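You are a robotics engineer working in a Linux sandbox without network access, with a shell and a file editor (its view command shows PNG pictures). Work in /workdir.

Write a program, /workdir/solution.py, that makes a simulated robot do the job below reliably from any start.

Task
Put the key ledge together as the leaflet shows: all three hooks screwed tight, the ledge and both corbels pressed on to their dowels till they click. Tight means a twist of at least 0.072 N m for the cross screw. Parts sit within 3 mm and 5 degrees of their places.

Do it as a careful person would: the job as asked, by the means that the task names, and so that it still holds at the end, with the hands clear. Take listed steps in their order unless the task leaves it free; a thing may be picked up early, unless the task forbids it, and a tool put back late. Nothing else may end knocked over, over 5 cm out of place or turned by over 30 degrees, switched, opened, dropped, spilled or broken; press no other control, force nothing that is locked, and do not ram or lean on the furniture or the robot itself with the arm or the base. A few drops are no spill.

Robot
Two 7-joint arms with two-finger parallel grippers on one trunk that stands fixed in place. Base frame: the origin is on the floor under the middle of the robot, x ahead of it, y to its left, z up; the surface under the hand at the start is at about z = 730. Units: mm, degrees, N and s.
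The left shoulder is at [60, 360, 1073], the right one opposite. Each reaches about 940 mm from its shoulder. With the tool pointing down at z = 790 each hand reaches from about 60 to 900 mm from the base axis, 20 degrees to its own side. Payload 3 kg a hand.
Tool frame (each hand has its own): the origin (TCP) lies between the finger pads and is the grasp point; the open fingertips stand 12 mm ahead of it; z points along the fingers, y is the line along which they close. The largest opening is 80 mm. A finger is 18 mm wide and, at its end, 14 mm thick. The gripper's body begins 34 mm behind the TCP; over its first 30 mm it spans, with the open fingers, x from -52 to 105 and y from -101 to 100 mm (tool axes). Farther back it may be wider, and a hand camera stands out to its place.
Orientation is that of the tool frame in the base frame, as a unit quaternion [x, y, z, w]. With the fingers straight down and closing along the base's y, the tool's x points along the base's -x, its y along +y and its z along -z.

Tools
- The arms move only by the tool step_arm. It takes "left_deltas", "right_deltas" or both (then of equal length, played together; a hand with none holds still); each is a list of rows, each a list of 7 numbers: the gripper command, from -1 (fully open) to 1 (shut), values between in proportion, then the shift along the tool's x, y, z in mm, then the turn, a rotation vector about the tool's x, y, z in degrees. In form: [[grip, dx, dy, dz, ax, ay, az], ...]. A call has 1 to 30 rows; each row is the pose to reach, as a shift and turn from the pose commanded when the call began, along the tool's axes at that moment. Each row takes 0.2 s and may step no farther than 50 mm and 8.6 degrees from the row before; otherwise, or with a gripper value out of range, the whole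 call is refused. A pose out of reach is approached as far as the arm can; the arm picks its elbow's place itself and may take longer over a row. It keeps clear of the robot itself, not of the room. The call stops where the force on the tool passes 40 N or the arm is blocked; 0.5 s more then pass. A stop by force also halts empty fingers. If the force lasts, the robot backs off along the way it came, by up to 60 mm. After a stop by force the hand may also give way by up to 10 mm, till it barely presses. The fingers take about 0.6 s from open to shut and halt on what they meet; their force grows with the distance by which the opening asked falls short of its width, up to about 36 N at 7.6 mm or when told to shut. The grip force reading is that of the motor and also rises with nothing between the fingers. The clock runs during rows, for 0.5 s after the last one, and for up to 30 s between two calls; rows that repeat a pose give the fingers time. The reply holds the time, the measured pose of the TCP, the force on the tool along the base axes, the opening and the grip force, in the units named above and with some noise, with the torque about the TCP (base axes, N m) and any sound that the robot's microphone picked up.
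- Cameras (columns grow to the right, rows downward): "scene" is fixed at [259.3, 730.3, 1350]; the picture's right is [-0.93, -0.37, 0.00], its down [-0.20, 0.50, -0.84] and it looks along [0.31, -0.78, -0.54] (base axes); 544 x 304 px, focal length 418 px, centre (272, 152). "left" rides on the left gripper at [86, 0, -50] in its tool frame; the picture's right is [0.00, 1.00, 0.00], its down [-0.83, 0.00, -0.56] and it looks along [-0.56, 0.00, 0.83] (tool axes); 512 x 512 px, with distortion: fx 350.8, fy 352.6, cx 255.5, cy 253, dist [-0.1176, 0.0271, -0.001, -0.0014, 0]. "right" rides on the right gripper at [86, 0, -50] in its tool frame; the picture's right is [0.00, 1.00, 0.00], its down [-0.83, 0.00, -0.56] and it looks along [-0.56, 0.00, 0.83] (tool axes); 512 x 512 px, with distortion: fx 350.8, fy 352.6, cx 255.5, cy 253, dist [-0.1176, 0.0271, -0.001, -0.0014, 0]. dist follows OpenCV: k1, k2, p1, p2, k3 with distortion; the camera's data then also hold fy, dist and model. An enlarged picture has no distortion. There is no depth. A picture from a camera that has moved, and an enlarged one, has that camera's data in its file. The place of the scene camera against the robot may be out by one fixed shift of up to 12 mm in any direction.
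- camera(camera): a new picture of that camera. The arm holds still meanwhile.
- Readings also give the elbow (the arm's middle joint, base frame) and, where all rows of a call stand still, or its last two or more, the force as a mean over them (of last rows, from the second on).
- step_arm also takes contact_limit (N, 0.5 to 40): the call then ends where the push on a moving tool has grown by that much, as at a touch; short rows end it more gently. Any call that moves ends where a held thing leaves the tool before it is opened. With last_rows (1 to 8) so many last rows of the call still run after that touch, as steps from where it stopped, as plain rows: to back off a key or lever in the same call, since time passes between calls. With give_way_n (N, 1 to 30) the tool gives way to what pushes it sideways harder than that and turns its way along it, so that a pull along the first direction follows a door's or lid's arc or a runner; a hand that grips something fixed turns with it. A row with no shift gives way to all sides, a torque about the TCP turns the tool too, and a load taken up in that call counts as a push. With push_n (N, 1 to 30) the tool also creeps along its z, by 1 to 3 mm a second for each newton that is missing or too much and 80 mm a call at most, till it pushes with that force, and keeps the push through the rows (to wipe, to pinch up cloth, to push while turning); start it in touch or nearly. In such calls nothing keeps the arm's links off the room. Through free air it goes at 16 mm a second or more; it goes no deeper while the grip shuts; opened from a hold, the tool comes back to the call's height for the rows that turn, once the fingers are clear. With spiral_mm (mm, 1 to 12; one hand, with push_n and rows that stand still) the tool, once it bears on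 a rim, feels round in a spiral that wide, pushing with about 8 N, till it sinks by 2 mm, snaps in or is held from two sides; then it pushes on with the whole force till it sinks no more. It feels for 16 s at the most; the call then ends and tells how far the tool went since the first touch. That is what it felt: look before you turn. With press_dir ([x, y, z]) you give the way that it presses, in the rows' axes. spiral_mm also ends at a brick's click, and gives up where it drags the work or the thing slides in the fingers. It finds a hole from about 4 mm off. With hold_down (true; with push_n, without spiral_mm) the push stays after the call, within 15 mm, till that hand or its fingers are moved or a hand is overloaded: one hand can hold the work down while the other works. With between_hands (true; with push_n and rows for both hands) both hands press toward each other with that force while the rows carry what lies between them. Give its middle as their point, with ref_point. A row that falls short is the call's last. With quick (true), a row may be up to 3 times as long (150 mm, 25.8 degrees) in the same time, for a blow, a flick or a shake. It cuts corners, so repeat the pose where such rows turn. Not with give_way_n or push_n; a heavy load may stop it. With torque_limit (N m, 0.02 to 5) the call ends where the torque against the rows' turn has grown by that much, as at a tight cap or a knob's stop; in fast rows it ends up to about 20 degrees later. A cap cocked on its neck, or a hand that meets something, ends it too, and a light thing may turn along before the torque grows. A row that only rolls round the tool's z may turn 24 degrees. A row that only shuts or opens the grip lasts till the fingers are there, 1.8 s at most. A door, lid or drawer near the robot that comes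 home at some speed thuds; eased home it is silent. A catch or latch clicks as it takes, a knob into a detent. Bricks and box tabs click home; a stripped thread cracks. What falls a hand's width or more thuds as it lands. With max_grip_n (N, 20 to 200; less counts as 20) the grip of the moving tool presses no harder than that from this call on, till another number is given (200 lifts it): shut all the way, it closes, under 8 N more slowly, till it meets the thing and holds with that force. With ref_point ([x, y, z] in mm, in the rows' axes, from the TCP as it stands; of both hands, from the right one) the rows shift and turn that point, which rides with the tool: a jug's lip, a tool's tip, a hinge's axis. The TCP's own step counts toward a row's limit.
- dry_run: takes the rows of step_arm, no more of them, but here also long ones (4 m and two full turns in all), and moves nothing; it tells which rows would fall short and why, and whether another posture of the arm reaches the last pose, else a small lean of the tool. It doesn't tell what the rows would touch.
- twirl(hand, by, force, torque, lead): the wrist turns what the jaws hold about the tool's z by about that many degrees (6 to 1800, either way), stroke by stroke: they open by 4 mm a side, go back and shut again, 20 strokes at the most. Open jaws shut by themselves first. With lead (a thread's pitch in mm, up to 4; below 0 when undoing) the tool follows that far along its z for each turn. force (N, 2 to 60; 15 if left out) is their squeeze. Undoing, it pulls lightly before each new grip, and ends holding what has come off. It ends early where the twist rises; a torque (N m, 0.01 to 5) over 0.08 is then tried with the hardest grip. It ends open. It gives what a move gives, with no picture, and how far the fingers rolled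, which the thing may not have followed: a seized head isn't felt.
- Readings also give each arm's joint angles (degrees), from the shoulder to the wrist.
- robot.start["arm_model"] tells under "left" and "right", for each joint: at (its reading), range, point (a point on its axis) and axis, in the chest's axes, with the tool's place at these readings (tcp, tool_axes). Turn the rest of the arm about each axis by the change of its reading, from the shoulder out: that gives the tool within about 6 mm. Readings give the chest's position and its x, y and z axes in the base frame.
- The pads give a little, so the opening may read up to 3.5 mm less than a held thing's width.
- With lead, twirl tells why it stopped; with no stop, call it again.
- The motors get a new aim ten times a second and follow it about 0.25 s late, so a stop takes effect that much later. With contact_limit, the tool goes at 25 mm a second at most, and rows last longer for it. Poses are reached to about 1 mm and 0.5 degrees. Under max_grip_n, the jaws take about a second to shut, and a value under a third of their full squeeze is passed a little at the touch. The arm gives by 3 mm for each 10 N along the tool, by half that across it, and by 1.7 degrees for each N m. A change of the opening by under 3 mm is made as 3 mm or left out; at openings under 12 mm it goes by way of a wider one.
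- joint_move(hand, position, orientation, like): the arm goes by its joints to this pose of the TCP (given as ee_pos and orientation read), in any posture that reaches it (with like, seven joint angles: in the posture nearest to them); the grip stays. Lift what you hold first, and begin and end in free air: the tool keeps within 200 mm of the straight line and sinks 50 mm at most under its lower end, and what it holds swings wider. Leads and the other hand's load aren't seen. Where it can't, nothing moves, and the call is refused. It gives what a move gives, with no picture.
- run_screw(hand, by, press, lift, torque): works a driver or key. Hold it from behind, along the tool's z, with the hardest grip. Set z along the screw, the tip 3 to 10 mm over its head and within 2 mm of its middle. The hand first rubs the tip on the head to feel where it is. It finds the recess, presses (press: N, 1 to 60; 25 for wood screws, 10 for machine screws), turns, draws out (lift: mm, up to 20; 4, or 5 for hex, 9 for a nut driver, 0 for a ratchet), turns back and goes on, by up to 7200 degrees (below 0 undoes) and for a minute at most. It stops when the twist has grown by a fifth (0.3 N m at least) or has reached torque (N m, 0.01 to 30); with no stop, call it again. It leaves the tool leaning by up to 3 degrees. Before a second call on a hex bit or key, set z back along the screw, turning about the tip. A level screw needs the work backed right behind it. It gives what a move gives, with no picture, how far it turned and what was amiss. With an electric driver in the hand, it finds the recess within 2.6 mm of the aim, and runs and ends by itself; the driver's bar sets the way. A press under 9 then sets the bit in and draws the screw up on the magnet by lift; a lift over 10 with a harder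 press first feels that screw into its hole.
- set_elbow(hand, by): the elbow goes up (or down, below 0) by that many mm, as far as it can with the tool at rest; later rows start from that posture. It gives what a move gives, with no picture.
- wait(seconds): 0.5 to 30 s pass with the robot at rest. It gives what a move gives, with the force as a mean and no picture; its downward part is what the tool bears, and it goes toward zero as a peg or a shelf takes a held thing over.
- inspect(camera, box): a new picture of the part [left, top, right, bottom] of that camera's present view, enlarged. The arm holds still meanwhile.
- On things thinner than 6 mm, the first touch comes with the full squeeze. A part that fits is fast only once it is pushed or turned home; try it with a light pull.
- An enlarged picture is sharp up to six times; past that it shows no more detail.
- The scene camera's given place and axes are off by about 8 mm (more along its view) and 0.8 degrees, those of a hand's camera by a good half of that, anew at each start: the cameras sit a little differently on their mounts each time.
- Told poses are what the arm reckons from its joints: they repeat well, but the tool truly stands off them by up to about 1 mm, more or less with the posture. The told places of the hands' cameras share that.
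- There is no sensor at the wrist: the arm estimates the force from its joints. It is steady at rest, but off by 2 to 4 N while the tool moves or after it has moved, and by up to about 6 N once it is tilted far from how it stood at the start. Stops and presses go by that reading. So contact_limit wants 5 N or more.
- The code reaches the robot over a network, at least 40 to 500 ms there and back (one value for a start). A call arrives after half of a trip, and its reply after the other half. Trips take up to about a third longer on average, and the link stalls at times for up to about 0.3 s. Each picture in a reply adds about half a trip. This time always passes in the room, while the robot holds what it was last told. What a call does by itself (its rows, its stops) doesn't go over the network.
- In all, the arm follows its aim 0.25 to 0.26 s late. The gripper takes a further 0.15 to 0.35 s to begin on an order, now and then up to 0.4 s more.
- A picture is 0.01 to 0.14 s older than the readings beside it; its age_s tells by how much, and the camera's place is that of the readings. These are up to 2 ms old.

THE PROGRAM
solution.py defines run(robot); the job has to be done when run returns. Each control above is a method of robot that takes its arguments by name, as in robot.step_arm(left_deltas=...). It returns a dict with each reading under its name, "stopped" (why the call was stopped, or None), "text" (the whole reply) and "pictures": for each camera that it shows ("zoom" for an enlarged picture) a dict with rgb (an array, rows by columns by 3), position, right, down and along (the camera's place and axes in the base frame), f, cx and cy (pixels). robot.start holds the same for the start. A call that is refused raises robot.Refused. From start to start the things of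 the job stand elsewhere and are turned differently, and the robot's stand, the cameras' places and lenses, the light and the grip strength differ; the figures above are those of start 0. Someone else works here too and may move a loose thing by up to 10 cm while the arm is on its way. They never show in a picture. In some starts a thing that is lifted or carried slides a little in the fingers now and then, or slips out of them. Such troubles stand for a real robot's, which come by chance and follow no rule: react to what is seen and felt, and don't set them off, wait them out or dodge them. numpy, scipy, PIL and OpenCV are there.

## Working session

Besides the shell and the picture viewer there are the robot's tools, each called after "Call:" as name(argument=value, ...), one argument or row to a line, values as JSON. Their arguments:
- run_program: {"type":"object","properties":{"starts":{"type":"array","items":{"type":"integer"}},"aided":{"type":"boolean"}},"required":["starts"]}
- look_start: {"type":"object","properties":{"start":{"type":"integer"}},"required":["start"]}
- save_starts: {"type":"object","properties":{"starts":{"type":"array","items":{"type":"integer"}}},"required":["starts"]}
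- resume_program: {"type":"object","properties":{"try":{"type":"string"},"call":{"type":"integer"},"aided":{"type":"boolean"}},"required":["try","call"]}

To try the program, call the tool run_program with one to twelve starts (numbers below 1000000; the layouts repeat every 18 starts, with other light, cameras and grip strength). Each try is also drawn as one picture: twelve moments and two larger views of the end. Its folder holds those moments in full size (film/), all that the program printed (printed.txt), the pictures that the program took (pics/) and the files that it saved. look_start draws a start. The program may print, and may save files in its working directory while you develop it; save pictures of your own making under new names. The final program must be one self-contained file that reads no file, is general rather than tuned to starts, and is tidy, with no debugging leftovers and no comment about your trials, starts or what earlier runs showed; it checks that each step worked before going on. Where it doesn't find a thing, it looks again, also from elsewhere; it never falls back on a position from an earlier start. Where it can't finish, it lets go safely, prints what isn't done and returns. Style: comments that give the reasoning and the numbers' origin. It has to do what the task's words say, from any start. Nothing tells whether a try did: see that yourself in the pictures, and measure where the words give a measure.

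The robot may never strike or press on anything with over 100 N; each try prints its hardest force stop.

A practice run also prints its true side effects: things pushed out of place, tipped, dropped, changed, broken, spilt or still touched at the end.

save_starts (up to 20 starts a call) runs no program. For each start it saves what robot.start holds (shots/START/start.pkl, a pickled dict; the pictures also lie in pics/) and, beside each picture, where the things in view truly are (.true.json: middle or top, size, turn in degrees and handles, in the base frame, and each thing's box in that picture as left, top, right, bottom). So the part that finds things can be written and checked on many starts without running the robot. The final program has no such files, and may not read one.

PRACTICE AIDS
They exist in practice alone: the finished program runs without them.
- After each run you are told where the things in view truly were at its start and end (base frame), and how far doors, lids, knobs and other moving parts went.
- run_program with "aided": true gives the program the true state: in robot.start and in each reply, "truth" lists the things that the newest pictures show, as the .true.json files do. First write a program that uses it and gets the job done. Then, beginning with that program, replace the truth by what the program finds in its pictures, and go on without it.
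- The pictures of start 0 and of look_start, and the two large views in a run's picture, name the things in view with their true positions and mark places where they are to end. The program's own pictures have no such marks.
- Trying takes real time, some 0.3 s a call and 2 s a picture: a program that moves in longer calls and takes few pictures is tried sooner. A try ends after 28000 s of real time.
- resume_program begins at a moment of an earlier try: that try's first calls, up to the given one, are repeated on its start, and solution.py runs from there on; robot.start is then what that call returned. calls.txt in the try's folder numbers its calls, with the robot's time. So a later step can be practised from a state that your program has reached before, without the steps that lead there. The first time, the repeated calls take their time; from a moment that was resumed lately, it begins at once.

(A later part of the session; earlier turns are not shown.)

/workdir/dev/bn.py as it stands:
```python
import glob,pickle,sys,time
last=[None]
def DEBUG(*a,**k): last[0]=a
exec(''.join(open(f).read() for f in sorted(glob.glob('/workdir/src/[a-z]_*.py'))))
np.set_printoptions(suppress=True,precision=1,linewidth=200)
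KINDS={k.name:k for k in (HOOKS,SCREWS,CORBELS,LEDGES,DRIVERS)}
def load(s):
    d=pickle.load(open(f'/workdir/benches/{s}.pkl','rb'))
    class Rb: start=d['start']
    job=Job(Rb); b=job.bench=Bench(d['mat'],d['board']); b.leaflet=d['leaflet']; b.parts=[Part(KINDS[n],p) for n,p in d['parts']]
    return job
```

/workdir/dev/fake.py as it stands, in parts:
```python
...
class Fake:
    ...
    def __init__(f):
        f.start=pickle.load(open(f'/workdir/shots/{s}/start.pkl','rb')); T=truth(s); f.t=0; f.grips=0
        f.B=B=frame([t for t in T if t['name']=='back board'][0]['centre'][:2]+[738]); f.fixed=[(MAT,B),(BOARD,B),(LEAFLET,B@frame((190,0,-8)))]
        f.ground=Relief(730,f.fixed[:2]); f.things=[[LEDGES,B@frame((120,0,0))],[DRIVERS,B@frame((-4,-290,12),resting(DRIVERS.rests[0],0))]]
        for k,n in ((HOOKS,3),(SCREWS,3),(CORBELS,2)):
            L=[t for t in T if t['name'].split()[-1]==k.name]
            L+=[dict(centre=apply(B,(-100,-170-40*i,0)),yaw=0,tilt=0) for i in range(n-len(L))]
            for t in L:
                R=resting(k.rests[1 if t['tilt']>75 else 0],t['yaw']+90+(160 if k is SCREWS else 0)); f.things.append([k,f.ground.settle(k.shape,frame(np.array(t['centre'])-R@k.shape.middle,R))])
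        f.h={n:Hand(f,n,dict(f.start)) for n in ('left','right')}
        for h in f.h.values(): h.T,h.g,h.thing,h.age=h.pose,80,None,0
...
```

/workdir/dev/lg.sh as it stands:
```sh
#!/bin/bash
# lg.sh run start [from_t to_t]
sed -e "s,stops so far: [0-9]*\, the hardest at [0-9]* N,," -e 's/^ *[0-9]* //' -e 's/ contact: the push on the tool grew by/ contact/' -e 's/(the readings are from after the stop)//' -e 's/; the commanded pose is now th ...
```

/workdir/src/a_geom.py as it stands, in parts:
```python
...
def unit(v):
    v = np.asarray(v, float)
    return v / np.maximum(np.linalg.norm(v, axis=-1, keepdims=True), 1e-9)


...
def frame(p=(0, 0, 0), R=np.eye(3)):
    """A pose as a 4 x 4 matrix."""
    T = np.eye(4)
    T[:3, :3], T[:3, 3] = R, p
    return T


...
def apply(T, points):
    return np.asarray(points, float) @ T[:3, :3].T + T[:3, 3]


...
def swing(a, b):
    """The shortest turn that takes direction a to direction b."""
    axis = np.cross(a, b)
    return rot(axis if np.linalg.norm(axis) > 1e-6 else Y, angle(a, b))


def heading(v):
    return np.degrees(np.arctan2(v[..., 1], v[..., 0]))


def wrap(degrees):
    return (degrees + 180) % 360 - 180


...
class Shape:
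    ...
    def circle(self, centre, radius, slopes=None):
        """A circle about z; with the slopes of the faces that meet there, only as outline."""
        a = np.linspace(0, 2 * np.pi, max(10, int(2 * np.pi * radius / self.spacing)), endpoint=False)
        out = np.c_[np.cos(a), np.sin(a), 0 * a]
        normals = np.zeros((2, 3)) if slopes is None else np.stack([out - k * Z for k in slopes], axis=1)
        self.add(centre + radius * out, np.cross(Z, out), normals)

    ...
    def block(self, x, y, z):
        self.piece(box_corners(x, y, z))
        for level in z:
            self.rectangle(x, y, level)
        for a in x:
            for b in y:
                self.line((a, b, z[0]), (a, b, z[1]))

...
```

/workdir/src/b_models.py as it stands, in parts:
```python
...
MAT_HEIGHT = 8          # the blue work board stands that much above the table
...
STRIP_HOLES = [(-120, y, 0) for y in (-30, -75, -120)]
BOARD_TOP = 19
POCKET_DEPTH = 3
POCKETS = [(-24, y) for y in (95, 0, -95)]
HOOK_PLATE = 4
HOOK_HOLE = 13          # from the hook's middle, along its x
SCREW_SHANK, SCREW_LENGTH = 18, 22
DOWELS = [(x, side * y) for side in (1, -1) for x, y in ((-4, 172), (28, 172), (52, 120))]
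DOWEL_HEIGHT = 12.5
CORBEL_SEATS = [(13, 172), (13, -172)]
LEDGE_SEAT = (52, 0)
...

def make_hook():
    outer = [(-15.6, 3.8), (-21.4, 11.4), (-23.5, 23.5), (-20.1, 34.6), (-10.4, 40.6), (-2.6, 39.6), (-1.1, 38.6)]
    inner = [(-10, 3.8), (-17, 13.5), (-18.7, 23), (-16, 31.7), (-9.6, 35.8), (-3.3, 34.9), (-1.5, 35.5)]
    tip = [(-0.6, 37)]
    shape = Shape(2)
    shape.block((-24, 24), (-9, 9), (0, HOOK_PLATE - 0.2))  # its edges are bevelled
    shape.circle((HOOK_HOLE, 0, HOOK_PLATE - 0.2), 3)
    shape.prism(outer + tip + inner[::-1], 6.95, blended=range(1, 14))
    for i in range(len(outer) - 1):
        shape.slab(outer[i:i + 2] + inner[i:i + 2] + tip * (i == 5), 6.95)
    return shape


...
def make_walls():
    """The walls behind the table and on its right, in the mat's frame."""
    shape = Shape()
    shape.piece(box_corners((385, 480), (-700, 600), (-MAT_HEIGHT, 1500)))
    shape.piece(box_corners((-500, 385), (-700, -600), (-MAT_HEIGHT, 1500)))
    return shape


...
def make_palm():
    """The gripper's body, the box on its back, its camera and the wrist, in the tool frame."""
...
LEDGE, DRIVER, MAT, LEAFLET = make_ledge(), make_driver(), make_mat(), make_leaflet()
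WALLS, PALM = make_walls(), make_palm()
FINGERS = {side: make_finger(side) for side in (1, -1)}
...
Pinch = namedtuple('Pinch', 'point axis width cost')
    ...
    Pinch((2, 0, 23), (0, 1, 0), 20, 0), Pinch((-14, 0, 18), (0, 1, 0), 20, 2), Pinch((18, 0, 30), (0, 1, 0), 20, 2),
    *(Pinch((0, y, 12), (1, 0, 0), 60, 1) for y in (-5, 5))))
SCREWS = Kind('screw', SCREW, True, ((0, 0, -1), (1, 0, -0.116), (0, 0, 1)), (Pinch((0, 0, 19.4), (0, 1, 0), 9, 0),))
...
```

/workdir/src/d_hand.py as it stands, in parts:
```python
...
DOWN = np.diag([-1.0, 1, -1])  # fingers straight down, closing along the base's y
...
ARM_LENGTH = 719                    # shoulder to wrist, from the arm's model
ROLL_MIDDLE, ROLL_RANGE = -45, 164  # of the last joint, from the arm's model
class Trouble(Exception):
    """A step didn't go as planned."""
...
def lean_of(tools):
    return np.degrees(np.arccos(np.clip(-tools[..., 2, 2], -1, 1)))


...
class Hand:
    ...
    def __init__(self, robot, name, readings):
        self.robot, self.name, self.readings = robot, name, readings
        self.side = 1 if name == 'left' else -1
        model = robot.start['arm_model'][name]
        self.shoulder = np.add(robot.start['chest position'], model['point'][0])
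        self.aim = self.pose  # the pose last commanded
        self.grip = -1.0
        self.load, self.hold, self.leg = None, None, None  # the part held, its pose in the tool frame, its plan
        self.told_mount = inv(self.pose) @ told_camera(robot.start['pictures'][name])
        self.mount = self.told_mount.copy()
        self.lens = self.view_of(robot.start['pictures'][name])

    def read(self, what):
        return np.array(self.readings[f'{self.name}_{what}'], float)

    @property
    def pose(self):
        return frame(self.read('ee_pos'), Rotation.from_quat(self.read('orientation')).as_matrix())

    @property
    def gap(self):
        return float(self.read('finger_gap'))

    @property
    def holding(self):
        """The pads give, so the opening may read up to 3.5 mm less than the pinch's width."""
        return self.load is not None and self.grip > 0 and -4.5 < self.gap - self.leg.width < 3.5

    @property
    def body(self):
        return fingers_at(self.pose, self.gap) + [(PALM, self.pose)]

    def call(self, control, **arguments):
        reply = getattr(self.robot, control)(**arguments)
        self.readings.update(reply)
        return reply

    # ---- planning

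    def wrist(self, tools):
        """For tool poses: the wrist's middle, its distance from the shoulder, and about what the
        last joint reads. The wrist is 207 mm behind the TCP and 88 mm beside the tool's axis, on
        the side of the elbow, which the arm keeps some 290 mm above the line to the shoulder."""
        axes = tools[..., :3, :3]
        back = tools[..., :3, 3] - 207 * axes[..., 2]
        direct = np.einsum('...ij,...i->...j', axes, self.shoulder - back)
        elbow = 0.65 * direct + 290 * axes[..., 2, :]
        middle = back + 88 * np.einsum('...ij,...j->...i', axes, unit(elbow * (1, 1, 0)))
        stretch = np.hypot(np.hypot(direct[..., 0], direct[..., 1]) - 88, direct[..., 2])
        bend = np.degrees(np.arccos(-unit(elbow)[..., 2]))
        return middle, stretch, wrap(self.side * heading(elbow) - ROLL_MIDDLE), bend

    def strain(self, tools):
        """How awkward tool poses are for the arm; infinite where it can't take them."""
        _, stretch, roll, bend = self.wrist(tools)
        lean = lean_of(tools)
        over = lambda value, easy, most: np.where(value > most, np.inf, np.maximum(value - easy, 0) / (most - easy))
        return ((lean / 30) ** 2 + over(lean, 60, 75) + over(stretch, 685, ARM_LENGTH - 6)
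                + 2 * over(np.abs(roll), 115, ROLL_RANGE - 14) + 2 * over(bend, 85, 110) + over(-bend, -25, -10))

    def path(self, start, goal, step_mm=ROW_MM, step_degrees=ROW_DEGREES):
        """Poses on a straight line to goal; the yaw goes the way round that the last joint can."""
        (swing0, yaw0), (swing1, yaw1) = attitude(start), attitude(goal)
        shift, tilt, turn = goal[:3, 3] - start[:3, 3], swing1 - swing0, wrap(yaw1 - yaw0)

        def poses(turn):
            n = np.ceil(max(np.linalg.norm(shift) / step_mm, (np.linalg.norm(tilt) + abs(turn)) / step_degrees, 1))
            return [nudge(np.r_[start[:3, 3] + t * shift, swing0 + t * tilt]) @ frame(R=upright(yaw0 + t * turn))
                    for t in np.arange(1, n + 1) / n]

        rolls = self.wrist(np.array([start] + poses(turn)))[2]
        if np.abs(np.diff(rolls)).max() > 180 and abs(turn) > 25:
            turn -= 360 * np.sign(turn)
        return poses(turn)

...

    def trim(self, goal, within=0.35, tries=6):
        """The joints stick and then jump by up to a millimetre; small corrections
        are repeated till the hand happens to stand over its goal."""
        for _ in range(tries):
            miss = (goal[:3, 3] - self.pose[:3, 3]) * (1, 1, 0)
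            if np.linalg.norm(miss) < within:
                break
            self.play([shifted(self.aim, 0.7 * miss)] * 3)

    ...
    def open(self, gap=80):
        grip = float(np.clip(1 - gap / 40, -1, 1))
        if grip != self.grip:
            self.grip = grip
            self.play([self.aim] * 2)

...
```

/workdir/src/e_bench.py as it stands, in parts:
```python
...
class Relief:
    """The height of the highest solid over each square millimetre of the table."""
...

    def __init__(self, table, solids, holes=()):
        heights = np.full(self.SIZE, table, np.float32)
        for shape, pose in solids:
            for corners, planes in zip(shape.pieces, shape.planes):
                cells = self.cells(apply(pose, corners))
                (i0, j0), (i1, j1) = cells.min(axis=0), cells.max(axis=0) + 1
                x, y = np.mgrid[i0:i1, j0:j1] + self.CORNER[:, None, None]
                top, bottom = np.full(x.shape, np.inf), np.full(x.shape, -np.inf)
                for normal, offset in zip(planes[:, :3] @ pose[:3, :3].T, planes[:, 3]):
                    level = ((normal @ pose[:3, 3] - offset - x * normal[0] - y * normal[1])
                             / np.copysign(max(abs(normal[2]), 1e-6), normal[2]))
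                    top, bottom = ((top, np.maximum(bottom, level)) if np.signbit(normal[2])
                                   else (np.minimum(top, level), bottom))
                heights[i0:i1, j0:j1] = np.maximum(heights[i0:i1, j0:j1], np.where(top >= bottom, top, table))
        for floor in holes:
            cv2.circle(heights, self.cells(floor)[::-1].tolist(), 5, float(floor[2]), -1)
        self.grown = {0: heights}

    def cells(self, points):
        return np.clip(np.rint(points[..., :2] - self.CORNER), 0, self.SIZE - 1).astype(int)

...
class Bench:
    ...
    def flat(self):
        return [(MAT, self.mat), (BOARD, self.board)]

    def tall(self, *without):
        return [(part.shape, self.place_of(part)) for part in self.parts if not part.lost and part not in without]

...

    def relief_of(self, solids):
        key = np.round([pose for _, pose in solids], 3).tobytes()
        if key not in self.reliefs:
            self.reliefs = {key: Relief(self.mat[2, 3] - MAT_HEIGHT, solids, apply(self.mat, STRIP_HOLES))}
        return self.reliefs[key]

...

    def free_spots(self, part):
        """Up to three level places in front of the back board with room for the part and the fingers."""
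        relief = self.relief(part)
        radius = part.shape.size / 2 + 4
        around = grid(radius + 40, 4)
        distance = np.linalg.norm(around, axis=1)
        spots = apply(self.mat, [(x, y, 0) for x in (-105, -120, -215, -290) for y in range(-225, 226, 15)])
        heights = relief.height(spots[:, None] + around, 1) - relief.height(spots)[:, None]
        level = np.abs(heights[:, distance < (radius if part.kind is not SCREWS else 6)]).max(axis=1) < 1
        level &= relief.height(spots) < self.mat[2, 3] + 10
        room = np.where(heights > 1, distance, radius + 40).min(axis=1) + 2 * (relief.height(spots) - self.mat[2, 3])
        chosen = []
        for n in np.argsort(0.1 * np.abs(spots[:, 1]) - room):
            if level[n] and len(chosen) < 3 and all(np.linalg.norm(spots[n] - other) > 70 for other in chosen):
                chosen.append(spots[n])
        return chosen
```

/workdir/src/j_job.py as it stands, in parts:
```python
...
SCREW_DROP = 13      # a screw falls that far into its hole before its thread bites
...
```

```bash
cd /workdir; for s in 0 9; do dev/lg.sh 023 $s 200 | grep -E "head|run_screw|load screwdriver|driven|taken|handover" | cut -c1-150; echo; done; dev/lg.sh 023 5 0 260 | grep -E "classify|found|TRUE|TROUBLE" | cut -c1-200 | head -24
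```

```text
t261 load screwdriver [0.77 -0.16 -0.01] [0.03 -0.46 -0.07] 0.69 31.20 #11
t269 handover [0.14 -0.62 -1.36] 1.24 0.79 #12
t276 taken 33.00 [-1.7 -1.1 -1.2] [-1.9 -0.3 -1.9] 
t288 load screwdriver [-0.18 -0.3 0.11] [-0.34 0.23 0.] 0.83 33.00 #13
t291 head [0.05 0.15 0.16] 1.00 tip [-0.58 0.73 171.29] #15
 [178 run_screw t=359.1] turned: 939.0
t359 driven [-3.66 3.58 23.08] [0.69 0.24 -0.] 140.48 
t366 load screwdriver [0.15 0.02 0.14] [-0.16 0.92 0.] 0.84 32.80 #17
t369 head [-0.02 0.29 -1.26] 1.00 tip [2.32 1.24 171.41] #19
 [193 run_screw t=429.9] turned: 383.0
t430 driven [-1.86 1.14 22.42] [1.38 0.47 -0.] 127.90 
t438 load screwdriver [0.14 0.03 -0.1] [0.12 0.09 -0.] 0.85 32.60 #21
t440 head [-0.06 0.33 -2.48] 0.98 tip [2.73 0.89 171.31] #23
 [208 run_screw t=503.3] turned: 633.0 | stopped: the twist has grown
t503 driven [2.19 -1.88 14.88] [-1.33 -1.43 0.] -29.69 
t510 load screwdriver [0.39 0.07 -1.47] [-0.15 1.05 0.] 0.76 32.30 #25
t519 handover [0.02 2.12 0.58] 0.26 0.72 #26
t525 taken 30.60 [-0.2 -0.6 1.1] [-2.6 -2.2 -2.9] 
t540 load screwdriver [1.6 -0.03 -1.56] [0. -0.05 0.49] 0.85 30.60 #27

t223 load screwdriver [0.45 0.08 -1.24] [-0.04 0.94 -0.35] 0.78 30.40 #11
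t261 load screwdriver [1.22 -0.21 -0.7] [0.03 -1.35 -0.03] 0.83 31.20 #13
t269 handover [-0.12 -1.2 -1.12] 1.00 0.85 #14
t275 taken 33.00 [-0.8 0.4 -1.5] [0.6 -1.9 -0.2] 
t288 load screwdriver [-0.9 -0.4 0.74] [-0.08 -0.01 -0.01] 0.74 33.00 #15
t290 head [0.22 -0.18 0.2] 1.00 tip [-0.93 -0.16 171.38] #17
 [177 run_screw t=361.1] turned: 968.0
t361 driven [-2.64 -0.07 22.25] [0.26 -0.02 0.] -62.67 
t369 load screwdriver [0.05 -0.03 0.04] [-0.15 -0.52 -0.] 0.74 32.90 #19
t372 head [0.02 -0.18 -2.16] 1.00 tip [-2.45 0.27 171.41] #21
 [190 run_screw t=432.2] turned: 918.0
t432 driven [-2.85 -2.12 21.02] [0.53 0.22 -0.] -61.44 
t440 load screwdriver [0.19 0.06 0.08] [-0.04 -0.38 -0.] 0.75 32.50 #23
t443 head [-0.09 -0.32 -3.09] 0.96 tip [-3.4 0.46 171.47] #25
 [205 run_screw t=482.9] turned: 323.0 | stopped: the twist has grown
t483 driven [1.88 -1.57 15.18] [-0.05 -0.22 0.] -26.71 
t532 load screwdriver [-1.05 -0.11 -3.06] [-0.03 -1.57 -0.16] 0.66 27.40 #28

t80 classify [532.7 -49.66 749.94] ['hook 0.25 -279', 'screw 0.85 162', 'corbel 0.25 -261'] 
t97 classify [532.97 -51.71 749.87] ['screw 0.99 102'] 
t97 found screw [532.12 -51.97 750.99] [0. 0. 1.] 
t97 classify [466.7 -46.63 741.92] ['hook 0.72 431', 'screw 0.38 -29', 'corbel 0.26 -262'] 
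t97 found hook [478.86 -53.71 758.49] [-0. -0. 1.] 
t97 classify [550.82 223.33 749.93] ['hook 0.24 -273', 'screw 0.73 98', 'corbel 0.20 -248'] 
t113 classify [550.9 227.28 750.09] ['screw 0.97 96'] 
t113 found screw [551.21 227.56 750.93] [0. 0.01 1.] 
t113 classify [745.85 292.25 741.92] ['hook 0.31 -228', 'screw 0.45 -0', 'corbel 0.42 -42', 'hook 0.28 -264', 'corbel 0.30 -228'] 
t126 classify [748.35 297.89 733.36] ['screw 0.24 -40'] 
t126 classify [505.73 37.35 749.95] ['hook 0.84 617', 'screw 0.43 -7', 'corbel 0.27 -217'] 
t126 found hook [525.86 42.4 759.38] [-0. 0. 1.] 
t126 classify [490.64 -172.64 749.96] ['hook 0.27 -179', 'screw 0.86 152', 'corbel 0.33 -57'] 
t141 classify [491.21 -174.73 750.46] ['screw 0.98 99'] 
t141 found screw [490.06 -174.83 751.03] [-0. 0.01 1.] 
t141 classify [310.9 415.44 741.92] ['hook 0.44 -3', 'corbel 0.47 8', 'hook 0.81 180', 'corbel 0.54 14'] 
t141 found hook [332.22 441.18 740.62] [-0.81 -0.05 -0.59] 
t141 classify [643.84 286.29 741.92] ['corbel 0.50 68', 'corbel 0.44 -17'] 
t157 classify [667.42 254.59 765.36] ['corbel 0.99 463'] 
t157 found corbel [665.47 233.91 767.22] [0. -0. 1.] 
t157 classify [652.84 274.29 741.92] ['corbel 0.59 102', 'corbel 0.52 43'] 
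t169 classify [666.68 254.77 766.03] ['corbel 0.99 448'] 
t169 classify [655.85 295.29 741.92] ['corbel 0.45 -1', 'corbel 0.53 58'] 
t180 classify [648.32 273.83 767.09] ['corbel 0.34 -91', 'corbel 0.48 25'] 
```

```bash
cd /workdir; cp -r src /tmp/src_023; python3 - <<'E'
import re
def sub(f,a,b,n=1):
    s=open(f).read(); assert s.count(a)>=1,(f,a); assert n==0 or s.count(a)==n,(f,a,s.count(a)); open(f,'w').write(s.replace(a,b))
f='src/b_models.py'
sub(f,"SCREW_SHANK, SCREW_LENGTH = 18, 22\n","SCREW_SHANK, SCREW_LENGTH = 18, 22\nSCREW_DROP = 13         # a screw falls that far into its hook's hole before its thread bites\nSCREW_HOLES = [(x + HOOK_HOLE, y, BOARD_TOP - POCKET_DEPTH + HOOK_PLATE - SCREW_DROP) for x, y in POCKETS]\n")
sub(f,"def make_hook():","def make_hook(with_plate=True):")
sub(f,"""    shape.block((-24, 24), (-9, 9), (0, HOOK_PLATE - 0.2))  # its edges are bevelled
    shape.circle((HOOK_HOLE, 0, HOOK_PLATE - 0.2), 3)
""","""    if with_plate:
        shape.block((-HOOK_END, HOOK_END), (-9, 9), (0, HOOK_PLATE - 0.2))  # its edges are bevelled
        shape.circle((HOOK_HOLE, 0, HOOK_PLATE - 0.2), 3)
""")
sub(f,"HOOK_HOLE = 13          # from the hook's middle, along its x\n","HOOK_HOLE, HOOK_END = 13, 24  # from the hook's middle, along its x\n")
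sub(f,"WALLS, PALM = make_walls(), make_palm()","CURL, WALLS, PALM = make_hook(with_plate=False), make_walls(), make_palm()")
sub(f,"""    *(Pinch((0, y, 12), (1, 0, 0), 60, 1) for y in (-5, 5))))""","""    *(Pinch((0, y, 12), (1, 0, 0), 60, 1) for y in (-5, 5)),
    *(Pinch((x, y, top / 2), (0, 0, 1), top, 2) for x, top in ((-7, 32.5), (25, 54)) for y in (-5, 5))))""")

f='src/d_hand.py'
sub(f,"""        self.load, self.hold, self.leg = None, None, None  # the part held, its pose in the tool frame, its plan
""","""        self.load, self.hold, self.leg = None, None, None  # the part held, its pose in the tool frame, its plan
        self.clicks = 0       # heard during this hand's calls
        self.easy_joints = model['at']
""")
sub(f,"""    def call(self, control, **arguments):
        reply = getattr(self.robot, control)(**arguments)
        self.readings.update(reply)
        return reply
""","""    @property
    def wound_up(self):
        \"\"\"The arm picks its posture itself, and may drift toward the ends of its three rolling joints.\"\"\"
        return np.abs(self.read('joint angles')[[0, 2, 4]]).max() > 100

    def call(self, control, **arguments):
        try:
            reply = getattr(self.robot, control)(**arguments)
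        except self.robot.Refused as refusal:
            raise Trouble(f'{control} was refused ({refusal})') from refusal
        self.readings.update(reply)
        self.clicks += any(sound in (reply.get('heard') or '') for sound in ('snap', 'click'))
        return reply
""")
s=open(f).read(); i=s.index("    def wrist(self, tools):"); j=s.index("    def path(self")
open(f,'w').write(s[:i]+'''    def wrist(self, tools):
        """For tool poses: the wrist's middle, its distance from the shoulder, and about what the last
        three joints read. The wrist is 207 mm behind the TCP and 88 mm beside the tool's axis, on
        the side of the elbow, which the arm keeps some 290 mm above the line to the shoulder."""
        axes = tools[..., :3, :3]
        back = tools[..., :3, 3] - 207 * axes[..., 2]
        direct = np.einsum('...ij,...i->...j', axes, self.shoulder - back)
        elbow = unit(0.65 * direct + 290 * axes[..., 2, :])
        middle = back + 88 * np.einsum('...ij,...j->...i', axes, unit(elbow * (1, 1, 0)))
        stretch = np.hypot(np.hypot(direct[..., 0], direct[..., 1]) - 88, direct[..., 2])
        sideways = np.cross(elbow, direct)
        twist = np.degrees(np.arctan2(sideways[..., 2], np.cross(sideways, elbow)[..., 2]))
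        return middle, stretch, twist, np.degrees(np.arccos(-elbow[..., 2])), wrap(self.side * heading(elbow) - ROLL_MIDDLE)

    def strain(self, tools):
        """How awkward tool poses are for the arm; infinite where it can't take them."""
        _, stretch, twist, bend, roll = self.wrist(tools)
        lean = lean_of(tools)
        over = lambda value, easy, most: np.where(value > most, np.inf, np.maximum(value - easy, 0) / (most - easy))
        return ((lean / 30) ** 2 + over(lean, 60, 75) + over(stretch, 685, ARM_LENGTH - 6) + over(-stretch, -260, -215)
                + 2 * over(np.abs(twist), 50, 82) + 2 * over(bend, 85, 110) + over(-bend, -25, -10)
                + 2 * over(np.abs(roll), 115, ROLL_RANGE - 14))

'''+s[j:])
sub(f,"rolls = self.wrist(np.array([start] + poses(turn)))[2]","rolls = self.wrist(np.array([start] + poses(turn)))[-1]")
sub(f,"""    def trim(self, goal""","""    def swing_to(self, goal):
        \"\"\"Goes to a pose by the joints, into the posture nearest to the one that the arm had at the start.\"\"\"
        self.call('joint_move', hand=self.name, position=goal[:3, 3].tolist(), like=list(self.easy_joints),
                  orientation=Rotation.from_matrix(goal[:3, :3]).as_quat().tolist())
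        self.aim = self.pose

    def trim(self, goal""")

f='src/e_bench.py'
s=open(f).read(); i=s.index("    def __init__(self, table, solids, holes=()):"); j=s.index("    def cells(self")
open(f,'w').write(s[:i]+'''    def __init__(self, table, flat, holes, tall):
        self.grown = {0: np.full(self.SIZE, table, np.float32)}
        self.pile(flat)
        for floor in holes:
            cv2.circle(self.grown[0], self.cells(floor)[::-1].tolist(), 5, float(floor[2]), -1)
        self.pile(tall)

    def pile(self, solids):
        heights = self.grown[0]
        for shape, pose in solids:
            for corners, planes in zip(shape.pieces, shape.planes):
                cells = self.cells(apply(pose, corners))
                (i0, j0), (i1, j1) = cells.min(axis=0), cells.max(axis=0) + 1
                x, y = np.mgrid[i0:i1, j0:j1] + self.CORNER[:, None, None]
                top, bottom = np.full(x.shape, np.inf), np.full(x.shape, -np.inf)
                for normal, offset in zip(planes[:, :3] @ pose[:3, :3].T, planes[:, 3]):
                    level = ((normal @ pose[:3, 3] - offset - x * normal[0] - y * normal[1])
                             / np.copysign(max(abs(normal[2]), 1e-6), normal[2]))
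                    top, bottom = ((top, np.maximum(bottom, level)) if np.signbit(normal[2])
                                   else (np.minimum(top, level), bottom))
                heights[i0:i1, j0:j1] = np.maximum(heights[i0:i1, j0:j1], np.where(top >= bottom, top, 0))

'''+s[j:])
s=open(f).read(); i=s.index("    def relief_of(self, solids):"); j=s.index("    def free_spots(self")
open(f,'w').write(s[:i]+'''    def relief_of(self, tall):
        key = np.round([pose for _, pose in self.flat() + tall], 3).tobytes()
        if key not in self.reliefs:
            holes = np.vstack([apply(self.mat, STRIP_HOLES), apply(self.board, SCREW_HOLES)])
            self.reliefs = {key: Relief(self.mat[2, 3] - MAT_HEIGHT, self.flat(), holes, tall)}
        return self.reliefs[key]

    def ground(self):
        return self.relief_of([])

    def relief(self, *without):
        return self.relief_of(self.tall(*without) + [(LEAFLET, self.leaflet), (WALLS, self.mat)])

'''+s[j:])
E
sed -i 's/f.ground=Relief(730,f.fixed\[:2\])/f.ground=Relief(730,f.fixed[:2],[],[])/' dev/fake.py
cat > /tmp/tw.py <<'E'
exec(open('/workdir/dev/bn.py').read())
job=load(8)
for T in (frame((409,4,792),swing(Z,np.array([.75,.43,-.5]))),frame((450,-151,806),swing(Z,np.array([.5,.4,-.74]))),frame((600,-200,800),DOWN),frame((380,-440,1000),DOWN),frame((380,-363,1000),DOWN)): print(job.right.wrist(T)[1:],job.right.strain(T))
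E
python3 /tmp/tw.py
```

```text
(np.float64(356.7623564468117), np.float64(141.03985227981187), np.float64(35.60681208564661), np.float64(175.00150344398696)) inf
(np.float64(292.6539457622682), np.float64(-137.29557883562973), np.float64(14.474570846826728), np.float64(-143.34132047790808)) inf
(np.float64(479.8896169866159), np.float64(-6.666883631157764e-15), np.float64(47.7242949650327), np.float64(61.51122380055)) 0.0
(np.float64(276.5535806815677), np.float64(0.0), np.float64(46.58507407667267), np.float64(30.984816510362407)) 0.0
(np.float64(268.01587270150264), np.float64(0.0), np.float64(45.72122956942623), np.float64(44.48093341184503)) 0.0
```

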